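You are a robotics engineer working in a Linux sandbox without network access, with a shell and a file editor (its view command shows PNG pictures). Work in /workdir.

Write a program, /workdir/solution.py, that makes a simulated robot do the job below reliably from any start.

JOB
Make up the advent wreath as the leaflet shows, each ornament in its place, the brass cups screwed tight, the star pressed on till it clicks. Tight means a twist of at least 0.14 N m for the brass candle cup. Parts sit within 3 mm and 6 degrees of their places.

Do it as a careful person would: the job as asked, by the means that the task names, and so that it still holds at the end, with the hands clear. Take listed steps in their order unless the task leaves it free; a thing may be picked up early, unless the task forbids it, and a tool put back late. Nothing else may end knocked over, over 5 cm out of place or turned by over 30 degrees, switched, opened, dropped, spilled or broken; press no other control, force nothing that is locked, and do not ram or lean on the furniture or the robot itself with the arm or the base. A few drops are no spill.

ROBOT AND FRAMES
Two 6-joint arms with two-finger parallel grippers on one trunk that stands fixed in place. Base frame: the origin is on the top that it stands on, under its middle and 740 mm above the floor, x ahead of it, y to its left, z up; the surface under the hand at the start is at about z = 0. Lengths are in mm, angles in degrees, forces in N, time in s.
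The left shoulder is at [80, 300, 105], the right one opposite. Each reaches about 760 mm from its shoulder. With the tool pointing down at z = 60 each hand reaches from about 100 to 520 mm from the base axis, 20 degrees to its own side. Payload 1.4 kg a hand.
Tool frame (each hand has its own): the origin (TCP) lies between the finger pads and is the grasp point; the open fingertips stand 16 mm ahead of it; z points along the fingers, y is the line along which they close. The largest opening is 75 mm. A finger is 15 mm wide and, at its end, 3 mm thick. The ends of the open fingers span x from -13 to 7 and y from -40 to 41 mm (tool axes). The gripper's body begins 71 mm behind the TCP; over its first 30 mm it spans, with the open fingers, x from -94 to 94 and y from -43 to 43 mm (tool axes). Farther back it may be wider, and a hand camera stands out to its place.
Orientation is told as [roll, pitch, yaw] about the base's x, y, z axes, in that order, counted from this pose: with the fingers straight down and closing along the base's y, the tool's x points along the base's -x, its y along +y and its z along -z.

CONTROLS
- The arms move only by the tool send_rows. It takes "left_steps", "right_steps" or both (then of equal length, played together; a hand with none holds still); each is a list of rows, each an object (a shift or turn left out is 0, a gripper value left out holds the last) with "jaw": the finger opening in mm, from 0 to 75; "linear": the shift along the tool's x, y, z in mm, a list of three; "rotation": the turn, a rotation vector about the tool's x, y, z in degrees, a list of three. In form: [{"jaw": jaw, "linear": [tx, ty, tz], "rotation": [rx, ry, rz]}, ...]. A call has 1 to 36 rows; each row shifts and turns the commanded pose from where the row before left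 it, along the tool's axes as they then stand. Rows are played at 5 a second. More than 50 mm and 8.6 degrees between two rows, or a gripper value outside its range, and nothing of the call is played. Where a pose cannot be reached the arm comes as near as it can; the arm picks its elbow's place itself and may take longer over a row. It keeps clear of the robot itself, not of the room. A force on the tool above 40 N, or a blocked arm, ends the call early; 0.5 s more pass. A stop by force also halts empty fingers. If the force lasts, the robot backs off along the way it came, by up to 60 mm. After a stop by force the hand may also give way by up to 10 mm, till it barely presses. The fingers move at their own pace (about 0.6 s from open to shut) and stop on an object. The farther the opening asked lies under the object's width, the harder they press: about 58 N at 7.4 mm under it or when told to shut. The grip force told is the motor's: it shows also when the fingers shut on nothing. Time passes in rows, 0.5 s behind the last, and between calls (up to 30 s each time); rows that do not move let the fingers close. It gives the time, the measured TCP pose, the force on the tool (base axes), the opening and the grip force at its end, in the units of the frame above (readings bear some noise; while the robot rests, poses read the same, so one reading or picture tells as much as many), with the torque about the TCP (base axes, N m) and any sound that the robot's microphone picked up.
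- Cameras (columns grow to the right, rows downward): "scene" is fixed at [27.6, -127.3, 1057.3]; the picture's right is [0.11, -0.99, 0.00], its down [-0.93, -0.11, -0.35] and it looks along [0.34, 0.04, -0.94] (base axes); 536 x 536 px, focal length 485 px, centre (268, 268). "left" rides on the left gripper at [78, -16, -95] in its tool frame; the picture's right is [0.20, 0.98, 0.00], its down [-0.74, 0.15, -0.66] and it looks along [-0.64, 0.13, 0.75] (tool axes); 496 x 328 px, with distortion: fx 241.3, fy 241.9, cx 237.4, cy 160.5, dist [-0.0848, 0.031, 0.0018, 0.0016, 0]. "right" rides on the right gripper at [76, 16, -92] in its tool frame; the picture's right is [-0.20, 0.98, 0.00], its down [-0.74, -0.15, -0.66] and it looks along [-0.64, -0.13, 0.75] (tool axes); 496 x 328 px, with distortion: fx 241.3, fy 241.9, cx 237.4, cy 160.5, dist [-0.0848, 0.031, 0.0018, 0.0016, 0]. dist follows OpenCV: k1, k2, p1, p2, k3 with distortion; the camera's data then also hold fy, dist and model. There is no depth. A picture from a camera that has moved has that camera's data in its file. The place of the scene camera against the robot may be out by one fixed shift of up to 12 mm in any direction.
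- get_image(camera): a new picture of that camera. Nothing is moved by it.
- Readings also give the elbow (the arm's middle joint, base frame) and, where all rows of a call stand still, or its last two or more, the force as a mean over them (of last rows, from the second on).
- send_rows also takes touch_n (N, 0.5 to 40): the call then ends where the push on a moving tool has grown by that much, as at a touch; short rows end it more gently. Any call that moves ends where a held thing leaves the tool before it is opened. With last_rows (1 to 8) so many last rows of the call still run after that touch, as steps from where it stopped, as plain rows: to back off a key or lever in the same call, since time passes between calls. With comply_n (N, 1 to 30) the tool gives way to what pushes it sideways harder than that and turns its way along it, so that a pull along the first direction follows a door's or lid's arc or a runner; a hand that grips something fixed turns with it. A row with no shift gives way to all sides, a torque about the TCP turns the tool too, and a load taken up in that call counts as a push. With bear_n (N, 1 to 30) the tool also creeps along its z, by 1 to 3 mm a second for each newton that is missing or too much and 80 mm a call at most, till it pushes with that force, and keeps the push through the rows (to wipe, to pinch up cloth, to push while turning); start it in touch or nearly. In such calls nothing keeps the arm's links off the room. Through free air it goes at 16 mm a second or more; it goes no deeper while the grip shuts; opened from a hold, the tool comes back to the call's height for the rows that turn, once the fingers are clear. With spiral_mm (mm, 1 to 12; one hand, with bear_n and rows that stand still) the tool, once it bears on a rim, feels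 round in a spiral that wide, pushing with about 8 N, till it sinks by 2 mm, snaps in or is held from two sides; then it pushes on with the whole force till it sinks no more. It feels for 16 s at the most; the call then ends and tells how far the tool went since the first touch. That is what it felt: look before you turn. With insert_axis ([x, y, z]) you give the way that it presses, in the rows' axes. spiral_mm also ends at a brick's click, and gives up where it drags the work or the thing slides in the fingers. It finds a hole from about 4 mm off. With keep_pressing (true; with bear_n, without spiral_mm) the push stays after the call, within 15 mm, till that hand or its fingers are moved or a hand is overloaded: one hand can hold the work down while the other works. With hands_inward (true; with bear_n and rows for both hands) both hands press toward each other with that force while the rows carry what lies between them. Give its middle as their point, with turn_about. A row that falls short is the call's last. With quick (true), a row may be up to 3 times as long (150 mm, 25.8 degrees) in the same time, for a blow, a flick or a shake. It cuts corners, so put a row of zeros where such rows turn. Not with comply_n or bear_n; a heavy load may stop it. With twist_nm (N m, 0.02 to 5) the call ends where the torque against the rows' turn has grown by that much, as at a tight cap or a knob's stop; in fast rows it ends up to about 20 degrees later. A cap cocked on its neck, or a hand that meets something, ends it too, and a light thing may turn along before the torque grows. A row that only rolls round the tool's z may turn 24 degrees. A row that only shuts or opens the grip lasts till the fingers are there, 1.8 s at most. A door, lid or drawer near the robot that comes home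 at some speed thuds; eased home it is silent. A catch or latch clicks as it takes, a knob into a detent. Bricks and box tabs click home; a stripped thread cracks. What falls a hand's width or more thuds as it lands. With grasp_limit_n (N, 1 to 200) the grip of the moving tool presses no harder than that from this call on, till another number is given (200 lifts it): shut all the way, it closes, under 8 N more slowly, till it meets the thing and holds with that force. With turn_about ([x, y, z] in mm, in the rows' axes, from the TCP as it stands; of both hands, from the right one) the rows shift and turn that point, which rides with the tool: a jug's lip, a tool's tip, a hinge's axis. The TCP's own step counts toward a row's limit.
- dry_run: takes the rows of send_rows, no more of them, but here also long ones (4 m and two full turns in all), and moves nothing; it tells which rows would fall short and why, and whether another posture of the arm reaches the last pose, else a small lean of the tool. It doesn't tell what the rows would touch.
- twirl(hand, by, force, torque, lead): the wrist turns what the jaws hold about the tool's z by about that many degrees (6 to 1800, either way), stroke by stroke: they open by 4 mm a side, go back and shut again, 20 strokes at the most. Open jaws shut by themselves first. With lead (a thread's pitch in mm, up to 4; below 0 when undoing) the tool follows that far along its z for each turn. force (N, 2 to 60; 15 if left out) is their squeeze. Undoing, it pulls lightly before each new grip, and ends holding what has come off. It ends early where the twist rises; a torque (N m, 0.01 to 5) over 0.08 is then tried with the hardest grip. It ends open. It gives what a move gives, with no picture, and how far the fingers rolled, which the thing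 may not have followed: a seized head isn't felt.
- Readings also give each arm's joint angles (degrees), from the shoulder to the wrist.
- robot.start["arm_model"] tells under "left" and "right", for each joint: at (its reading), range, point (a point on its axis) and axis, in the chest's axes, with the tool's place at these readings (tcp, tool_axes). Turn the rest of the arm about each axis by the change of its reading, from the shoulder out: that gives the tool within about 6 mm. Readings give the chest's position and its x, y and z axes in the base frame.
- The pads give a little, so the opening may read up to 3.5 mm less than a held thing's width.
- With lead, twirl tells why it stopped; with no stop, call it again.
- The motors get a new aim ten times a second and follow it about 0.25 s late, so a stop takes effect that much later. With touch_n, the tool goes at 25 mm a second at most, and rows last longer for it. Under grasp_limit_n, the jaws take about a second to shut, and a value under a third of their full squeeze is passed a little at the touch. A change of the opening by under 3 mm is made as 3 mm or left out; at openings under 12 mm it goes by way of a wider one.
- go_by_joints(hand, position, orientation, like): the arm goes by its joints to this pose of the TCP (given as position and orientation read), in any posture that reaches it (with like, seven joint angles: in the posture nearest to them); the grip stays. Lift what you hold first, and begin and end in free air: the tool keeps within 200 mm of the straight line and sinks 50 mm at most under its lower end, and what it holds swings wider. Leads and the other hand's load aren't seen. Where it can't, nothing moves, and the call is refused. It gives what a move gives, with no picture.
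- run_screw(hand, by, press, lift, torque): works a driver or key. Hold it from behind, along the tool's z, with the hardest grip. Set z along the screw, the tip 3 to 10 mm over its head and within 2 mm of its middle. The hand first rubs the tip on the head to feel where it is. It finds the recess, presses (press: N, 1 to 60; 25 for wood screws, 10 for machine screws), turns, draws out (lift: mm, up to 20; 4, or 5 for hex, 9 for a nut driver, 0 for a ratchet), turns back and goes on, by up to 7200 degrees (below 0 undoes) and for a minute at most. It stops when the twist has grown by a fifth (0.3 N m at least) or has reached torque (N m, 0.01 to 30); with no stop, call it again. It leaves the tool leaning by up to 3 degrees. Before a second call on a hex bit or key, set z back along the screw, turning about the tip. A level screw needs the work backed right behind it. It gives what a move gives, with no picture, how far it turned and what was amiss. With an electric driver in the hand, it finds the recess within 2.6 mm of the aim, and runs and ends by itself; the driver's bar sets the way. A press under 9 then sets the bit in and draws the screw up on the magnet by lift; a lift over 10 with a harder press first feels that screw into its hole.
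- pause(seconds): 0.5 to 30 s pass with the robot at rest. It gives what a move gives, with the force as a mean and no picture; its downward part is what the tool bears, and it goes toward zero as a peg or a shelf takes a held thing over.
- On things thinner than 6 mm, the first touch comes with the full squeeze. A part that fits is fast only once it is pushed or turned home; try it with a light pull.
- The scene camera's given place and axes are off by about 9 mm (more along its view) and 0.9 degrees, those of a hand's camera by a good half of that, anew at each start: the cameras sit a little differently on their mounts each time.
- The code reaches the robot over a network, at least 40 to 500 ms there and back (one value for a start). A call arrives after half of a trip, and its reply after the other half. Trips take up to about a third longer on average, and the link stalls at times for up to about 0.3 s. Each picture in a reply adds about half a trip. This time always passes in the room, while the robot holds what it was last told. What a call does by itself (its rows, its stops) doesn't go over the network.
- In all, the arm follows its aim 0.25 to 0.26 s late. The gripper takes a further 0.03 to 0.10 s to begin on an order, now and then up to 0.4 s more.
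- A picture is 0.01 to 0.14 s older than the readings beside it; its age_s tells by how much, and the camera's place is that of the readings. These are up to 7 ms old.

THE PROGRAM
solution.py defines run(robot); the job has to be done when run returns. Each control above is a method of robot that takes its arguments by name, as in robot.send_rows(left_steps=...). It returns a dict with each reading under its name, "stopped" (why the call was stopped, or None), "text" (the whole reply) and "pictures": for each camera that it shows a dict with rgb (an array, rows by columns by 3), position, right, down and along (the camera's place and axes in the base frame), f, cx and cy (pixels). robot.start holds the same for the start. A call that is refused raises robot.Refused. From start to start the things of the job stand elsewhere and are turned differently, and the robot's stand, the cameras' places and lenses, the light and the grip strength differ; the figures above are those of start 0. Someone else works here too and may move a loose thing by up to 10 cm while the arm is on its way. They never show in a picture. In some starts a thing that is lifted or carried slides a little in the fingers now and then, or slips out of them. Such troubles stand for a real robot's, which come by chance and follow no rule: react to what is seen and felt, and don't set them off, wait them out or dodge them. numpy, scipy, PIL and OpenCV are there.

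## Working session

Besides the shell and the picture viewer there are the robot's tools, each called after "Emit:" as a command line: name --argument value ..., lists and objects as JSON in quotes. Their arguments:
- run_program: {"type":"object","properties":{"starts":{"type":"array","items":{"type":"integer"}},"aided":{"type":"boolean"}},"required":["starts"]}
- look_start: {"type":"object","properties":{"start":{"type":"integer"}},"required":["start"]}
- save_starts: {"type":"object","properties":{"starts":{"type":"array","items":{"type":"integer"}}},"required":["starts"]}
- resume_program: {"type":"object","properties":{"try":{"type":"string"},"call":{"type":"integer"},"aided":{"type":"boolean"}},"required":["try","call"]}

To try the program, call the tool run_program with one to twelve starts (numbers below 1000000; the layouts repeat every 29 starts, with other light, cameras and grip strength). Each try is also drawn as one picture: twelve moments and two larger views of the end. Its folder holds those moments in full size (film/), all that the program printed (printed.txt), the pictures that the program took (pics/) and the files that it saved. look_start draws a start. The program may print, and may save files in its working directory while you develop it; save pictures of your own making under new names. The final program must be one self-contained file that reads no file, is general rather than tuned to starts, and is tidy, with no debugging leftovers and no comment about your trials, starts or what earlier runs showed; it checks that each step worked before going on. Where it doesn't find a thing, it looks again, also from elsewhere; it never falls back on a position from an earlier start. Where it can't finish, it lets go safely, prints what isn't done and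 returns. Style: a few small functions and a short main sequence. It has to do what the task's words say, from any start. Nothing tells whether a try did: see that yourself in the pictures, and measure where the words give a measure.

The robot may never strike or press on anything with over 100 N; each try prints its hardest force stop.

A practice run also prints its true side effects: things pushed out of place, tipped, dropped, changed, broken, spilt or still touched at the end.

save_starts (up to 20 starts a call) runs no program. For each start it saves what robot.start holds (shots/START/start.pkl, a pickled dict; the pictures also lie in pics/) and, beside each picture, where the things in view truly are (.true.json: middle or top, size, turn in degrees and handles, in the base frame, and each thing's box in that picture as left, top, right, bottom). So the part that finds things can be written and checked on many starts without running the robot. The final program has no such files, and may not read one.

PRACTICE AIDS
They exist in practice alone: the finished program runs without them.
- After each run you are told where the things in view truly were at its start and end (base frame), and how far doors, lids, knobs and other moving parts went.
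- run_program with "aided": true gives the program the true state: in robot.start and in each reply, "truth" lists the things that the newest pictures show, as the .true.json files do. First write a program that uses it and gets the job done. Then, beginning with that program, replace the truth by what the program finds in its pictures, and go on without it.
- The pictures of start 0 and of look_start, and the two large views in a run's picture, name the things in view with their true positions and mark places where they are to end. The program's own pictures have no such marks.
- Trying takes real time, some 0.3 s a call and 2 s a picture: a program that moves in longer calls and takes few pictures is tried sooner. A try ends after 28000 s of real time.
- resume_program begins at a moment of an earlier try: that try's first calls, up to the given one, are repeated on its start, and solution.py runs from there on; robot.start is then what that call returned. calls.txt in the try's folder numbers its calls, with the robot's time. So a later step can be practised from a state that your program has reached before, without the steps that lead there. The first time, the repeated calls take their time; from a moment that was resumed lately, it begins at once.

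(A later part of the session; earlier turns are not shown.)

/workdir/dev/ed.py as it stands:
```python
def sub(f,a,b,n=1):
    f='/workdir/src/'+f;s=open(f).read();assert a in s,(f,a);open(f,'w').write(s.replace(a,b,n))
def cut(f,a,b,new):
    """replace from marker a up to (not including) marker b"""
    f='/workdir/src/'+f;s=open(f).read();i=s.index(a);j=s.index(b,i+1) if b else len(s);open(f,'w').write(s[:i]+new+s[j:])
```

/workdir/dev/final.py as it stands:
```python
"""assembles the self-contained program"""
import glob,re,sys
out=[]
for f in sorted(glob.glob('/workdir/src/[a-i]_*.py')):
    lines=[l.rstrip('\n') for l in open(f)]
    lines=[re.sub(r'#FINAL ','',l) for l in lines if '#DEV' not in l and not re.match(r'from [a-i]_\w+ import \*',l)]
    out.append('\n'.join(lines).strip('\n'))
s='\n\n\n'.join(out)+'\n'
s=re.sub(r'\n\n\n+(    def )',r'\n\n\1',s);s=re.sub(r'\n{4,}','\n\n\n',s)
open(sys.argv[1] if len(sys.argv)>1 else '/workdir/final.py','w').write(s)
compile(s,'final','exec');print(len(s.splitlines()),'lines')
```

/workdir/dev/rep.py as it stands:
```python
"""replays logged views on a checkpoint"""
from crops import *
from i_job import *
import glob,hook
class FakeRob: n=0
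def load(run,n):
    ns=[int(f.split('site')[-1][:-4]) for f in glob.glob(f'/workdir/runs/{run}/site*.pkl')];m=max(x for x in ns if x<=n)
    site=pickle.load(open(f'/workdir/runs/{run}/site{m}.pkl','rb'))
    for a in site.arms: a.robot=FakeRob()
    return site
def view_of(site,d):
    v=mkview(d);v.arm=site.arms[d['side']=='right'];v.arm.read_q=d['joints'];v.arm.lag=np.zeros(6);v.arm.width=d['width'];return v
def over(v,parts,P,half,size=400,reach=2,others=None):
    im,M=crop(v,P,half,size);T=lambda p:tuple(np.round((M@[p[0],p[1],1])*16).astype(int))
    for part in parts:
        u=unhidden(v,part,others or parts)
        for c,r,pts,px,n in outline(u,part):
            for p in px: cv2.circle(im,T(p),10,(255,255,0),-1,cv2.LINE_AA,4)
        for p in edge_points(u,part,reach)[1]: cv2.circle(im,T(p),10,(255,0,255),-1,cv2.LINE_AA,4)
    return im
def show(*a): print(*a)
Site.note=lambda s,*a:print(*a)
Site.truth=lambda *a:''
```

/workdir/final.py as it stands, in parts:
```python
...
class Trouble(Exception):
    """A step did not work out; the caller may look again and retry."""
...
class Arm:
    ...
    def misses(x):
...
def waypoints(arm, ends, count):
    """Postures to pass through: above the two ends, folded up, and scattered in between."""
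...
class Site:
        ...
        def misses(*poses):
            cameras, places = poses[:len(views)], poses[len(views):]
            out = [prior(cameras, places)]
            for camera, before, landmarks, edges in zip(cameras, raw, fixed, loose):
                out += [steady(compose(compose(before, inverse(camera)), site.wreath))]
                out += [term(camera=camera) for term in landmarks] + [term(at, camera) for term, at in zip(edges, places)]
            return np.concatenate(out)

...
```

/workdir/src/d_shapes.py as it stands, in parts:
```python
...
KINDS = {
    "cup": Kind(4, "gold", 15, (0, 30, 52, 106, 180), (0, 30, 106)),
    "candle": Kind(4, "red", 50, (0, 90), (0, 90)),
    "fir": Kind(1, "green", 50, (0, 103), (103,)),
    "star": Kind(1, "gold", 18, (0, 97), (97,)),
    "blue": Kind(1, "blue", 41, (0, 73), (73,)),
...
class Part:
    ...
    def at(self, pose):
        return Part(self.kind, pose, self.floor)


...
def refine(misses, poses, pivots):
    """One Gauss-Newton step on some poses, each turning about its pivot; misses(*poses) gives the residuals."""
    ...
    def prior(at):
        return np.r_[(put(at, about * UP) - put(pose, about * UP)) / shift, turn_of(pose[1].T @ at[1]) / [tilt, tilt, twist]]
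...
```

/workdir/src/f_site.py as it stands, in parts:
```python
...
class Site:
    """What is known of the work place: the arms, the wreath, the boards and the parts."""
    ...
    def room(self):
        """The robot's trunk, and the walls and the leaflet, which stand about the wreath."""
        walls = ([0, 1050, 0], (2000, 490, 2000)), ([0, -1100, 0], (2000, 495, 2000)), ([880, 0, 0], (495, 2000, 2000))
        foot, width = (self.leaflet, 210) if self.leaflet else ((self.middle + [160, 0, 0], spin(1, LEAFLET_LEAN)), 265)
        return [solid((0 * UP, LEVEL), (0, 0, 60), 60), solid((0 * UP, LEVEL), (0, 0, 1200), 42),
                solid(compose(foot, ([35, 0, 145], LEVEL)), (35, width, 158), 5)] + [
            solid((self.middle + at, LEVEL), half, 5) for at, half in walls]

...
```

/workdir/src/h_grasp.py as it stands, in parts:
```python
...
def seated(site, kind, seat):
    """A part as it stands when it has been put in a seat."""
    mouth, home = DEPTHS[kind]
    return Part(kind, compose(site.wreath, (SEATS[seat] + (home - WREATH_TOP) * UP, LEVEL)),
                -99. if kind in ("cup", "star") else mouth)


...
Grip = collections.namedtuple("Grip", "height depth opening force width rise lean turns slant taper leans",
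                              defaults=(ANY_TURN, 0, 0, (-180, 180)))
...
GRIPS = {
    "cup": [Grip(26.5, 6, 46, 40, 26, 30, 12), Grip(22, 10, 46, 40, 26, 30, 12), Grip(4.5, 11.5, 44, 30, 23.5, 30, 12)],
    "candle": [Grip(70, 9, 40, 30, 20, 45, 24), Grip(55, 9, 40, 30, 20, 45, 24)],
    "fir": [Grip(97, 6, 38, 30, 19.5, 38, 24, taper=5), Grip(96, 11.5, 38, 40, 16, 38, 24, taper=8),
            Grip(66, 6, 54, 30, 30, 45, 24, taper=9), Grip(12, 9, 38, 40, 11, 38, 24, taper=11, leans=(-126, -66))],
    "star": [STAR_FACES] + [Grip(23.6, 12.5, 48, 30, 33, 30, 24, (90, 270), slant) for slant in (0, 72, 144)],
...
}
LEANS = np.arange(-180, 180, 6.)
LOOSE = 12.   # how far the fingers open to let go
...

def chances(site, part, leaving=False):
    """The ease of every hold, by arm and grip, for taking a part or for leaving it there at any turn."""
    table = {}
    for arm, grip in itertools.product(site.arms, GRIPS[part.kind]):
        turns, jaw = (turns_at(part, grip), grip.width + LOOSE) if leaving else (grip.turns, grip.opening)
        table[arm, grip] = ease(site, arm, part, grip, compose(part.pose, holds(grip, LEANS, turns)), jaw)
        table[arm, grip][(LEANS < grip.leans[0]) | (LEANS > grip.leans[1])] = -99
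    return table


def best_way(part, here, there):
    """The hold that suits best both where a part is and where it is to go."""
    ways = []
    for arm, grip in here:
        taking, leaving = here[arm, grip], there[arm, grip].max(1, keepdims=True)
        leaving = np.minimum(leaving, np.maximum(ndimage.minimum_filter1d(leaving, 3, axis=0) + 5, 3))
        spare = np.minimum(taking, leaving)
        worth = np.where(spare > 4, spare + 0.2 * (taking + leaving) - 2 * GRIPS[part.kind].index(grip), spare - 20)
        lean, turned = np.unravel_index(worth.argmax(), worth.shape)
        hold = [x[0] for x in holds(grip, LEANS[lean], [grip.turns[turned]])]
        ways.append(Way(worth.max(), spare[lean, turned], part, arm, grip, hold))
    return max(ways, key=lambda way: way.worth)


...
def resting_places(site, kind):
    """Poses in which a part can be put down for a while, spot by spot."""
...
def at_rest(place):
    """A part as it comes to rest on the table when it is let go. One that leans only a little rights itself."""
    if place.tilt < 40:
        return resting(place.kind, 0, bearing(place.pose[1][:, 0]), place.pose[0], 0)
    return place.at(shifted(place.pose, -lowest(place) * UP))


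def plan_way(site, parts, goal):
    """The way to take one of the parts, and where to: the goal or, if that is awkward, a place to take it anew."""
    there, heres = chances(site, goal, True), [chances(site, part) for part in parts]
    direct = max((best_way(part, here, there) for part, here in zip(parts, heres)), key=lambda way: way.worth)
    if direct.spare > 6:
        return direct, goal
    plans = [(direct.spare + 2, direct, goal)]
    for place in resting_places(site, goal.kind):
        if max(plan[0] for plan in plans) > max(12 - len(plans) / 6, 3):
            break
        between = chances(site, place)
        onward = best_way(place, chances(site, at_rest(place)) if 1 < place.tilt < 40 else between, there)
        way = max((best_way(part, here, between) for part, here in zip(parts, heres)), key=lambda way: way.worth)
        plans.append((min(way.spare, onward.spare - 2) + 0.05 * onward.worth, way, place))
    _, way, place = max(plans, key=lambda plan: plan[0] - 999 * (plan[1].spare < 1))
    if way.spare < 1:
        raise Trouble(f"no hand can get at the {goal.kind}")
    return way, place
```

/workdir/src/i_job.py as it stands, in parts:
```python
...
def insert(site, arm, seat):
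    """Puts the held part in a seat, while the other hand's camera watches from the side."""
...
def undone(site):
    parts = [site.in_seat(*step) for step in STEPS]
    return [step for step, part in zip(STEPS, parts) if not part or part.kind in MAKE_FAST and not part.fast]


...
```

```bash
cd /workdir/dev; export OMP_NUM_THREADS=1; cat > mc2.py <<'E'
from rep import *
Site.note=lambda s,*a:None
EX={'candle':[Grip(70,11.5,29,30,20,45,24),Grip(85,11.5,30,30,20,45,24),Grip(35,11.5,30,30,20,45,24),Grip(12,11.5,30,30,20,45,24)],
'cone':[Grip(39,11.5,41,25,30.5,40,39),Grip(11,11.5,24,30,8,38,24,taper=8,leans=(-126,-66))],
'rose':[Grip(39,11.5,44,10,34.5,38,33),Grip(11,11.5,24,30,8,38,24,taper=8,leans=(-126,-66))],
'star':[Grip(5,12.5,26,30,14,30,24)],'fir':[Grip(80,11.5,32,30,18,38,24)]}
run=sys.argv[1]
for run,n,kind,pose,sp,lv,tilt in pickle.load(open(f'/tmp/mc_{run}.pkl','rb')):
    if sp<1:
        site=load(run,n);site.unseen=False;own=[p for p in site.parts if p.kind==kind and p.seat is None][0];own.pose=pose;own.floor=-99
        old=GRIPS[kind];GRIPS[kind]=EX[kind];ch=chances(site,own);GRIPS[kind]=old
        print(kind[:4],int(lv),round(sp),[round(max(ch[a,g].max() for a in site.arms)) for g in EX[kind]],end='; ')
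E
(python mc2.py 034_start70 > /tmp/a.txt & python mc2.py 034_start21 > /tmp/b.txt; wait); cat /tmp/a.txt /tmp/b.txt
```

```text
fir 8 1 [-1]; cone 8 0 [6, -99]; cone 8 0 [9, 15]; cone 8 -1 [3, 3]; cone 34 -4 [-1, -5]; cone 8 -1 [5, -2]; cone 8 0 [6, -2]; rose 0 -2 [-1, -2]; rose 8 0 [6, 1]; rose 34 -10 [-5, -3]; rose 0 -2 [12, -14]; rose 0 -2 [10, 10]; rose 8 0 [6, -2]; rose 8 0 [3, -2]; rose 0 0 [6, 8]; cand 8 -3 [-3, 2, -2, -2]; cand 34 -4 [-8, -6, -11, -1]; cand 0 -30 [-7, 3, -18, -2]; cand 8 -2 [-2, -2, -2, 6]; cand 8 -2 [-2, -2, 6, 13]; cand 34 -3 [-1, -4, -10, -1]; cand 8 -1 [-2, -2, 13, 17]; cand 8 -2 [-2, -2, 0, 8]; cand 8 -2 [-2, -2, -2, 6]; fir 0 -2 [8]; star 0 1 [6]; star 34 -1 [6]; cone 8 0 [6, -4]; cone 8 0 [6, -3]; cone 0 -16 [-2, 3]; cone 8 -1 [3, 13]; rose 34 -4 [-2, -1]; rose 0 -1 [6, 13]; rose 8 0 [7, 4]; rose 8 0 [6, -2]; rose 0 -2 [4, 10]; rose 8 0 [7, -3]; rose 34 -8 [-4, 11]; cand 34 -2 [-1, 4, -10, 1]; cand 8 -2 [-2, -2, 12, 17]; cand 34 0 [-1, -2, -5, -1]; cand 8 -1 [-2, -5, 14, 10]; cand 8 0 [-1, 8, -2, -1]; cand 34 0 [-1, -1, -9, -2]; cand 34 -3 [-7, -8, -8, 4]; cand 8 -2 [-1, 8, -2, -2]; cand 34 -6 [-8, -3, 2, 0]; cand 34 -10 [-7, -6, -8, -4]; cand 8 -2 [-2, -2, -2, -2]; cand 8 -2 [-2, -2, -2, 7]; cand 8 -2 [1, 9, -3, -3]; cand 8 0 [4, 14, -2, -2]; cand 34 -1 [-3, -2, -7, 0]; cand 34 -7 [-4, 0, 0, 11]; cand 8 -2 [-2, -2, 0, 17]; cand 34 -7 [-7, -3, -7, 3]; 
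```

```bash
cd /workdir; python - <<'E'
import sys;sys.path.insert(0,'/workdir/dev')
from ed import *
f='h_grasp.py'
sub(f,", Grip(12, 9, 38, 40, 11, 38, 24, taper=11, leans=(-126, -66))],","],")
sub(f,'''LEANS = np.arange(-180, 180, 6.)''','''# For a part that lies so close to something that the usual grips have no room.
BY_THE_STEM = Grip(11, 11.5, 24, 30, 8, 38, 24, taper=8, leans=(-126, -66))
SNUG_GRIPS = {
    "cup": [Grip(24, 11.5, 36, 40, 26, 30, 12)],
    "candle": [Grip(height, 11.5, 30, 30, 20, 45, 24) for height in (85, 35, 12)],
    "fir": [Grip(12, 9, 38, 40, 11, 38, 24, taper=11, leans=(-126, -66)), Grip(78, 11.5, 34, 30, 19, 38, 24, taper=7)],
    "star": [Grip(4, 12.5, 26, 30, 14, 30, 24)],
    "blue": [Grip(41, 11.5, 40, 30, 29, 38, 33), BY_THE_STEM],
    "gold": [Grip(41, 11.5, 40, 30, 29, 38, 33), BY_THE_STEM],
    "cone": [Grip(39, 11.5, 42, 25, 30.5, 40, 39), BY_THE_STEM],
    "rose": [Grip(39, 11.5, 45, 10, 34.5, 38, 33), BY_THE_STEM],
}
LEANS = np.arange(-180, 180, 6.)''')
sub(f,"def chances(site, part, leaving=False):","def chances(site, part, grips, leaving=False):")
sub(f,"for arm, grip in itertools.product(site.arms, GRIPS[part.kind]):","for grip, arm in itertools.product(grips, site.arms):")
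sub(f,'''is to go."""
    ways = []
    for arm, grip in here:''','''is to go. The earlier grips are the better ones."""
    ways = []
    for i, (arm, grip) in enumerate(here):''')
sub(f,"2 * GRIPS[part.kind].index(grip)","2 * (i // 2)")
sub(f,"""    there, heres = chances(site, goal, True), [chances(site, part) for part in parts]
""","""    for grips in (GRIPS[goal.kind], GRIPS[goal.kind] + SNUG_GRIPS[goal.kind]):
        heres = [chances(site, part, grips) for part in parts]
        if (most := max(spare.max() for here in heres for spare in here.values())) > 3:
            break
    there = chances(site, goal, grips, True)
""")
sub(f,"> max(12 - len(plans) / 6, 3):","> min(max(12 - len(plans) / 6, 3), most):")
sub(f,"between = chances(site, place)","between = chances(site, place, grips)")
sub(f,"chances(site, at_rest(place)) if","chances(site, at_rest(place), grips) if")
f='i_job.py'
sub(f,"GRIPS[part.kind].index(grip)","(GRIPS[part.kind] + SNUG_GRIPS[part.kind]).index(grip)")
E
sed -n '/^def plan_way/,$p' src/h_grasp.py
```

```text
def plan_way(site, parts, goal):
    """The way to take one of the parts, and where to: the goal or, if that is awkward, a place to take it anew."""
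    for grips in (GRIPS[goal.kind], GRIPS[goal.kind] + SNUG_GRIPS[goal.kind]):
        heres = [chances(site, part, grips) for part in parts]
        if (most := max(spare.max() for here in heres for spare in here.values())) > 3:
            break
    there = chances(site, goal, grips, True)
    direct = max((best_way(part, here, there) for part, here in zip(parts, heres)), key=lambda way: way.worth)
    if direct.spare > 6:
        return direct, goal
    plans = [(direct.spare + 2, direct, goal)]
    for place in resting_places(site, goal.kind):
        if max(plan[0] for plan in plans) > min(max(12 - len(plans) / 6, 3), most):
            break
        between = chances(site, place, grips)
        onward = best_way(place, chances(site, at_rest(place), grips) if 1 < place.tilt < 40 else between, there)
        way = max((best_way(part, here, between) for part, here in zip(parts, heres)), key=lambda way: way.worth)
        plans.append((min(way.spare, onward.spare - 2) + 0.05 * onward.worth, way, place))
    _, way, place = max(plans, key=lambda plan: plan[0] - 999 * (plan[1].spare < 1))
    if way.spare < 1:
        raise Trouble(f"no hand can get at the {goal.kind}")
    return way, place
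```

```bash
cd /workdir; python - <<'E'
import sys;sys.path.insert(0,'/workdir/dev')
from ed import *
f='h_grasp.py'
sub(f,'''"star": [Grip(4, 12.5, 26, 30, 14, 30, 24)],''','''"star": [grip._replace(opening=41) for grip in GRIPS["star"][1:]],''')
cut(f,"    plans = [(direct.spare + 2, direct, goal)]",None,'''    plans = [(direct.spare + 2 - 999 * (direct.spare < 1), direct, goal)]
    for place in resting_places(site, goal.kind):
        if most < 1 or max(plan[0] for plan in plans) > min(max(12 - len(plans) / 6, 3), most):
            break
        between = chances(site, place, grips)
        onward = best_way(place, chances(site, at_rest(place), grips) if 1 < place.tilt < 40 else between, there)
        way = max((best_way(part, here, between) for part, here in zip(parts, heres)), key=lambda way: way.worth)
        plans.append((min(way.spare, onward.spare - 2) + 0.05 * onward.worth - 999 * (way.spare < 1), way, place))
    _, way, place = max(plans, key=lambda plan: plan[0])
    if way.spare < 1:
        raise Trouble(f"no hand can get at the {goal.kind}")
    return way, place
''')
E
cd dev; export OMP_NUM_THREADS=1; cat > mc3.py <<'E'
from rep import *
import time
Site.note=lambda s,*a:None
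run=sys.argv[1];k=0
for run,n,kind,pose,sp,lv,tilt in pickle.load(open(f'/tmp/mc_{run}.pkl','rb')):
    k+=1
    if sp<3 and k%2 or k%12==0:
        site=load(run,n);site.unseen=False;own=[p for p in site.parts if p.kind==kind and p.seat is None][0];own.pose=pose;own.floor=-99
        goal=seated(site,*undone(site)[0]);t=time.process_time()
        try:
            way,place=plan_way(site,[own],goal);s=f"g{(GRIPS[kind]+SNUG_GRIPS[kind]).index(way.grip)} {way.spare:.0f} {'direct' if place is goal else 'via'}"
        except Trouble: s='FAIL'
        print(kind[:4],int(lv),round(sp),s,'%.0fs'%(time.process_time()-t),end='; ',flush=True)
E
(timeout 550 python mc3.py 034_start70 > /tmp/a.txt 2>&1 & timeout 550 python mc3.py 034_start21 > /tmp/b.txt 2>&1; wait); cat /tmp/a.txt; echo; cat /tmp/b.txt
```

```text
cup 34 20 g2 9 via 90s; cup 0 20 g0 19 direct 2s; fir 8 13 g1 6 direct 9s; fir 0 1 g2 1 via 6s; fir 8 9 g2 9 via 11s; fir 8 1 FAIL 2s; fir 8 18 g2 4 via 1s; star 34 5 g3 4 direct 1s; star 0 11 g1 11 via 2s; cone 8 15 g0 8 direct 0s; cone 8 -1 g1 2 direct 1s; cone 8 -1 g1 5 via 8s; cone 0 8 g0 8 via 3s; cone 34 3 g2 6 via 37s; cone 8 1 g2 13 via 7s; rose 0 -2 FAIL 1s; rose 34 -10 FAIL 2s; rose 0 17 g0 13 direct 0s; rose 8 0 g1 6 via 2s; rose 8 0 g1 2 direct 2s; rose 0 0 g1 5 direct 11s; cand 8 -3 g2 2 direct 2s; cand 0 -30 g2 3 direct 2s; cand 8 -2 g4 6 via 13s; cand 8 -1 g4 17 via 8s; cand 8 3 g2 9 direct 2s; cand 8 17 g0 12 direct 1s; cand 8 1 g3 11 via 8s; cand 0 1 g2 3 direct 2s; cand 8 -2 g4 6 via 14s; 
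cup 0 19 g2 1 via 87s; cup 34 20 g2 14 via 86s; fir 0 -2 g4 9 via 20s; fir 34 20 g2 8 via 9s; fir 0 3 g4 5 via 17s; fir 0 20 g3 15 via 16s; star 34 13 g1 8 direct 1s; star 0 12 g1 7 via 2s; cone 0 17 g0 11 direct 0s; cone 8 0 g1 6 via 5s; cone 0 17 g0 11 direct 0s; cone 0 -16 g2 3 via 2s; cone 8 -1 g2 13 via 7s; rose 0 -1 g2 13 via 7s; rose 8 0 g1 6 direct 2s; rose 34 1 g1 9 direct 2s; rose 0 17 g0 12 direct 1s; rose 8 2 g1 8 direct 1s; rose 34 -8 g2 9 via 5s; rose 8 15 g0 13 via 1s; rose 8 2 g1 6 direct 2s; cand 8 -2 g4 17 via 4s; cand 34 0 FAIL 2s; cand 8 -1 g3 12 via 4s; cand 8 0 g2 8 direct 2s; cand 34 -3 g4 4 via 5s; cand 34 -6 g3 1 via 4s; cand 34 -10 FAIL 2s; cand 8 -2 FAIL 2s; cand 8 2 g3 12 via 5s; cand 8 0 g2 13 direct 2s; cand 34 -7 g4 11 via 5s; cand 34 -7 g4 3 via 9s; cand 0 14 g0 13 direct 1s; 
```

```bash
cd /workdir/dev; export OMP_NUM_THREADS=1; cat > mc4.py <<'E'
from rep import *
import time
Site.note=lambda s,*a:None
run=sys.argv[1];k=0
for run,n,kind,pose,sp,lv,tilt in pickle.load(open(f'/tmp/mc_{run}.pkl','rb')):
    if kind=='cup' and tilt>60 and (k:=k+1)<=int(sys.argv[2]):
        site=load(run,n);site.unseen=False;own=[p for p in site.parts if p.kind==kind and p.seat is None][0];own.pose=pose;own.floor=-99
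        goal=seated(site,*undone(site)[0]);print('\n',own.pose[0].round(),round(own.tilt),end=': ')
        for _ in range(4):
            t=time.process_time()
            try: way,place=plan_way(site,[own],goal)
            except Trouble: print('FAIL');break
            print(f"{way.arm.side} g{(GRIPS[kind]+SNUG_GRIPS[kind]).index(way.grip)} sp {way.spare:.0f} lean {np.degrees(np.arctan2(-way.hold[1][2, 0], -way.hold[1][2, 2])):.0f} -> {'goal' if place is goal else (place.pose[0].round(),round(place.tilt))}",'%.0fs'%(time.process_time()-t),end=' | ',flush=True)
            if place is goal: break
            own.pose=at_rest(place).pose
E
(timeout 560 python mc4.py 034_start70 7 > /tmp/a.txt 2>&1 & timeout 560 python mc4.py 034_start21 7 > /tmp/b.txt 2>&1; wait); cat /tmp/a.txt; echo; cat /tmp/b.txt; grep -h "take cup" ../runs/03*/dev.txt | awk '{print}' | grep -E "\] [1-9][0-9]+ grip" | sed -E 's/.*\] ([0-9]+ grip.*)/\1/' | sort | uniq -c | sort -k2 -n | tr '\n' ';'
```

```text
 [277. 146.  29.] 106: right g1 sp 6 lean -66 -> (array([ 219., -528.,    6.]), 30) 20s | right g0 sp 20 lean 12 -> goal 1s | 
 [173. 357.  21.] 106: left g1 sp 6 lean 72 -> (array([145.,   4.,   6.]), 30) 21s | right g0 sp 20 lean 12 -> goal 2s | 
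 [163. 229.  30.] 180: right g2 sp 14 lean 150 -> (array([138., -16.,  21.]), 106) 91s | left g0 sp 8 lean 72 -> (array([205.,  84.,   6.]), 30) 13s | right g0 sp 20 lean 12 -> goal 2s | 
 [284. 325.  30.] 180: right g2 sp 1 lean -132 -> (array([152., -16.,  21.]), 106) 85s | left g1 sp 10 lean -60 -> (array([205.,  84.,   6.]), 30) 12s | right g0 sp 20 lean 12 -> goal 2s | 
 [300. -93.  64.] 180: left g2 sp 14 lean 150 -> (array([145.,  10.,  21.]), 106) 90s | right g0 sp 10 lean -66 -> (array([ 219., -528.,    6.]), 30) 5s | right g0 sp 20 lean 12 -> goal 2s | 
 [294. -88.  64.] 180: left g2 sp 14 lean 150 -> (array([145.,  10.,  21.]), 106) 89s | right g0 sp 10 lean -66 -> (array([ 219., -528.,    6.]), 30) 4s | right g0 sp 20 lean 12 -> goal 2s | 
 [290. 124.  38.] 180: left g2 sp 5 lean 132 -> (array([133., -11.,  21.]), 106) 92s | left g1 sp 9 lean -60 -> (array([205.,  84.,   6.]), 30) 12s | right g0 sp 20 lean 12 -> goal 2s | 

 [146. 147.  21.] 106: left g2 sp 6 lean -60 -> (array([325., 490.,   6.]), 30) 15s | left g0 sp 20 lean 12 -> goal 2s | 
 [284.  18.  64.] 180: right g2 sp 14 lean -120 -> (array([ 451., -399.,   21.]), 106) 87s | right g0 sp 12 lean -66 -> (array([132., -70.,   6.]), 30) 14s | right g0 sp 20 lean 12 -> goal 2s | 
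 [278.  82.  55.] 106: left g1 sp 14 lean 72 -> (array([312., 490.,   6.]), 30) 5s | left g0 sp 20 lean 12 -> goal 2s | 
 [174. 227.  30.] 180: right g2 sp 3 lean -132 -> (array([ 451., -399.,   21.]), 106) 83s | right g0 sp 12 lean -66 -> (array([132., -70.,   6.]), 30) 14s | right g0 sp 20 lean 12 -> goal 2s | 
 [219. 386.  29.] 106: left g0 sp 8 lean 72 -> (array([312., 490.,   6.]), 30) 9s | left g0 sp 20 lean 12 -> goal 2s | 
 [189. 418.  21.] 106: left g1 sp 4 lean -60 -> (array([325., 490.,   6.]), 30) 26s | left g0 sp 20 lean 12 -> goal 2s | 
 [206. 369.  21.] 106: left g2 sp 1 lean -66 -> (array([125., 490.,   6.]), 30) 85s | left g0 sp 20 lean 12 -> goal 2s |       1 20 grip 0 spare 16 lean 36;      1 21 grip 0 spare 18 lean 30;      1 21 grip 0 spare 19 lean 24;      1 22 grip 0 spare 13 lean 48;      1 24 grip 0 spare 14 lean 36;      1 27 grip 0 spare 19 lean -0;      1 31 grip 0 spare 19 lean -0;      1 31 grip 0 spare 19 lean 18;      1 32 grip 0 spare 19 lean 24;      2 33 grip 0 spare 19 lean 24;      1 34 grip 0 spare 19 lean 24;      1 36 grip 0 spare 18 lean -0;      1 39 grip 0 spare 18 lean 30;      1 39 grip 0 spare 19 lean 24;      1 50 grip 0 spare 17 lean -12;      1 50 grip 0 spare 17 lean 36;      1 96 grip 1 spare 1 lean 60;
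```

```bash
cd /workdir; python dev/final.py; cat > dev/lint.py <<'E'
import ast,collections,re,sys,builtins
s=open(sys.argv[1]).read();t=ast.parse(s)
loads=collections.Counter(n.id for n in ast.walk(t) if isinstance(n,ast.Name) and isinstance(n.ctx,ast.Load))
attrs=collections.Counter(n.attr for n in ast.walk(t) if isinstance(n,ast.Attribute) and isinstance(n.ctx,ast.Load))
top=set()
for n in t.body:
    if isinstance(n,(ast.FunctionDef,ast.ClassDef)): top.add(n.name)
    elif isinstance(n,ast.Assign): top|={x.id for a in n.targets for x in ast.walk(a) if isinstance(x,ast.Name)}
    elif isinstance(n,(ast.Import,ast.ImportFrom)): top|={(a.asname or a.name).split('.')[0] for a in n.names}
print('unused top',[x for x in top if not loads[x] and x!='run'])
print('unused methods',[f.name for c in t.body if isinstance(c,ast.ClassDef) for f in c.body if isinstance(f,ast.FunctionDef) and not attrs[f.name] and f.name[0]!='_'])
print('unread attrs',{n.attr for n in ast.walk(t) if isinstance(n,ast.Attribute) and isinstance(n.ctx,ast.Store) and not attrs[n.attr]})
for f in [f for c in t.body for f in ([c] if isinstance(c,ast.FunctionDef) else c.body if isinstance(c,ast.ClassDef) else []) if isinstance(f,ast.FunctionDef)]:
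    st={n.id for n in ast.walk(f) if isinstance(n,ast.Name) and isinstance(n.ctx,ast.Store)}|{a.arg for a in ast.walk(f) if isinstance(a,ast.arg)}|{g.name for g in ast.walk(f) if isinstance(g,(ast.FunctionDef,ast.ExceptHandler)) and g is not f}
    ld={n.id for n in ast.walk(f) if isinstance(n,ast.Name) and isinstance(n.ctx,ast.Load)}
    if st-ld-{'_','self',None}: print(f.name,'unused',st-ld-{'_','self',None})
    if ld-st-top-set(dir(builtins)): print(f.name,'UNDEFINED',ld-st-top-set(dir(builtins)))
print('long',[(i+1,len(l)) for i,l in enumerate(s.split('\n')) if len(l)>130])
print('words',re.findall(r'.*(?:DEV|FINAL|truth|hook|say\(|note\(|open\(|pickle|print\().*',s))
print('longest functions',sorted(((f.end_lineno-f.lineno+1,f.name) for f in ast.walk(t) if isinstance(f,ast.FunctionDef)),reverse=True)[:6])
E
python dev/lint.py final.py
```

```text
2120 lines
unused top []
unused methods []
unread attrs set()
waypoints unused {'arm'}
long [(779, 132), (1269, 132)]
words ['        print("The wreath is made up.")', '        print(f"Stopped: {trouble}. Not done:", ", ".join(f"{kind} in seat {seat}" for kind, seat in undone(site)))']
longest functions [(38, 'calibrate'), (36, 'screw'), (29, 'route'), (28, 'measure'), (26, 'colour_masks'), (24, 'find_marks')]
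```

```bash
cd /workdir; grep -n "waypoints" src/*.py; python dev/final.py; python dev/lint.py final.py; sed -n '779p;1269p' final.py
```

```text
src/e_plan.py:111:def waypoints(arm, ends, count):
src/e_plan.py:131:        nodes = waypoints(arm, ends, count)
2120 lines
unused top []
unused methods []
unread attrs set()
waypoints unused {'arm'}
long [(779, 132), (1269, 132)]
words ['        print("The wreath is made up.")', '        print(f"Stopped: {trouble}. Not done:", ", ".join(f"{kind} in seat {seat}" for kind, seat in undone(site)))']
longest functions [(38, 'calibrate'), (36, 'screw'), (29, 'route'), (28, 'measure'), (26, 'colour_masks'), (24, 'find_marks')]
        part = part.at(*refine(lambda at: np.concatenate([prior(at)] + [misses(at) for misses in edges]), [part.pose], [part.core]))
    return [part.at((middle - KINDS[part.kind].core * R[:, 2], R)) for R in (tip @ part.pose[1] @ R for tip in tips for R in turns)]
```

```bash
cd /workdir; sed -n 100,150p src/e_plan.py; grep -n "part = part.at(\*refine" -B8 -A4 src/*.py; grep -n "return \[part.at((middle" -B10 -A2 src/*.py
```

```text
    tips = carried(fingers[fingers[:, 2] > -25], tools)
    body = carried(np.vstack([fingers[fingers[:, 2] < -25], body_balls(arm.sign), load]), tools)
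    hand = np.concatenate([tips, body], -2)
    upper = strung(np.broadcast_to(arm.root, elbow.shape), elbow, 7, 38)
    limbs = np.concatenate([strung(elbow, hinge, 7, 50), strung(hinge, wrist, 2, 42), upper[..., 3:, :]], -2)
    own = (norm(hand[..., None, :3] - upper[..., None, :, :3]).min(-1) - hand[..., 3] - 43).min(-1)
    skim = clearance(tips, ground)
    return np.min([own, clearance(hand, np.array(arm_base(arm))), clearance(np.concatenate([hand, limbs], -2), things),
                   10 + skim, 8 + 4 * skim, clearance(np.concatenate([body, limbs], -2), ground)], axis=0)


def waypoints(arm, ends, count):
    """Postures to pass through: above the two ends, folded up, and scattered in between."""
    folded = [np.r_[q[0], fold, q[4:] * share] for q in ends for share in (0, 1) for fold in (HOME[1:4], (-50, 110, 80))]
    raised = [q + np.array([0, -1, more, -more / 2, 0, 0]) * by for q in ends for by in (5, 10, 20, 35)
              for more in (-0.7, 0, 0.7)]
    anchors = np.array(list(ends) + folded)
    mixed = CHANCE.dirichlet(np.full(len(anchors), 0.3), count) @ anchors
    return np.vstack([folded, raised, mixed + CHANCE.normal(0, [10, 10, 12, 15, 15, 20], (count, 6))])


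def route(arm, goal, gap):
    """A clear way of postures from here to the goal; gap(postures) tells how clear they are."""
    ends = np.array([arm.q, goal])
    end_places, end_gaps = forward(arm.base, ends)[0], gap(ends)

    def clear(postures):
        away = norm(forward(arm.base, postures)[0][:, None] - end_places)
        return gap(postures) > np.minimum((end_gaps - 2 + wanted * away / 125).min(1), wanted)

    for count, wanted in ((20, TRAVEL_GAP), (150, TRAVEL_GAP), (150, 0.55 * TRAVEL_GAP)):
        nodes = waypoints(arm, ends, count)
        nodes = np.vstack([ends, nodes[clear(nodes) & (arm.room(nodes) > 3)]])
        cost = norm((nodes[:, None] - nodes) * [1, 1, 1, 0.5, 0.5, 0.3]) + 8
        legs = {}
        for _ in range(2 * count):
            towards, chain = dijkstra(cost, indices=1, return_predecessors=True)[1], [0]
            while chain[-1] not in (1, -9999):
                chain.append(towards[chain[-1]])
            if chain[-1] != 1:
                break
            for a, b in zip(chain, chain[1:]):
                if (a, b) not in legs:
                    legs[a, b] = arm.sweep(nodes[a], nodes[b])
                    if not clear(np.linspace(nodes[a], nodes[b], 2 * len(legs[a, b]) + 1)[1:-1]).all():
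                        cost[a, b] = cost[b, a] = np.inf
                        break
            else:
                return np.vstack([np.vstack([legs[leg], legs[leg][-1:]]) for leg in zip(chain, chain[1:])])
    raise Trouble(f"no clear way for the {arm.side} arm")
src/d_shapes.py-254-    slopes = np.stack([(misses(*moved(step)) - now) / 0.01 for step in steps * 0.01], 1)
src/d_shapes.py-255-    return moved(-np.linalg.solve(slopes.T @ slopes + 1e-3 * steps, slopes.T @ now))
src/d_shapes.py-256-
src/d_shapes.py-257-
src/d_shapes.py-258-def fit_part(views, part, prior, reaches=REACHES):
src/d_shapes.py-259-    """The part, moved until its silhouette lies on the edges in the views."""
src/d_shapes.py-260-    for reach in reaches:
src/d_shapes.py-261-        edges = [edge_misses(view, part, reach) for view in views]
src/d_shapes.py:262:        part = part.at(*refine(lambda at: np.concatenate([prior(at)] + [misses(at) for misses in edges]), [part.pose], [part.core]))
src/d_shapes.py-263-    return part
src/d_shapes.py-264-
src/d_shapes.py-265-
src/d_shapes.py-266-def without_bloom(gaps, weights, bloom=0.5):
src/g_find.py-90-        R = swing(part.pose[1][:, 2], UP) @ part.pose[1]
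src/g_find.py-91-        part.pose = part.core - core * UP, R
src/g_find.py-92-    return part
src/g_find.py-93-
src/g_find.py-94-
src/g_find.py-95-def lookalikes(part):
src/g_find.py-96-    """Poses that are easily mistaken for this one: tipped a little, or with another of the star's points up."""
src/g_find.py-97-    middle = put(part.pose, KINDS[part.kind].core * UP)
src/g_find.py-98-    turns = spin(1, np.arange(0, 360, 72 if part.kind == "star" else 360))
src/g_find.py-99-    tips = [LEVEL, *spin(0, [-22, 22]), *spin(1, [-22, 22])]
src/g_find.py:100:    return [part.at((middle - KINDS[part.kind].core * R[:, 2], R)) for R in (tip @ part.pose[1] @ R for tip in tips for R in turns)]
src/g_find.py-101-
src/g_find.py-102-
```

```bash
cd /workdir; python - <<'E'
import sys
sys.path.insert(0,'/workdir/dev')
from ed import *
sub('e_plan.py','def waypoints(arm, ends, count):','def waypoints(ends, count):',1)
sub('e_plan.py','nodes = waypoints(arm, ends, count)','nodes = waypoints(ends, count)',1)
sub('d_shapes.py','''        part = part.at(*refine(lambda at: np.concatenate([prior(at)] + [misses(at) for misses in edges]), [part.pose], [part.core]))
''','''        part = part.at(*refine(lambda at: np.concatenate([prior(at)] + [misses(at) for misses in edges]),
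                               [part.pose], [part.core]))
''',1)
sub('g_find.py','''    return [part.at((middle - KINDS[part.kind].core * R[:, 2], R)) for R in (tip @ part.pose[1] @ R for tip in tips for R in turns)]
''','''    axes = [tip @ part.pose[1] @ turn for tip in tips for turn in turns]
    return [part.at((middle - KINDS[part.kind].core * R[:, 2], R)) for R in axes]
''',1)
E
python dev/final.py /workdir/solution.py; python dev/lint.py solution.py; python -c "import solution"; cp -r src /tmp/src_036; cp solution.py /tmp/solution_036.py
```

```text
2122 lines
unused top []
unused methods []
unread attrs set()
long []
words ['        print("The wreath is made up.")', '        print(f"Stopped: {trouble}. Not done:", ", ".join(f"{kind} in seat {seat}" for kind, seat in undone(site)))']
longest functions [(38, 'calibrate'), (36, 'screw'), (29, 'route'), (28, 'measure'), (26, 'colour_masks'), (24, 'find_marks')]
```

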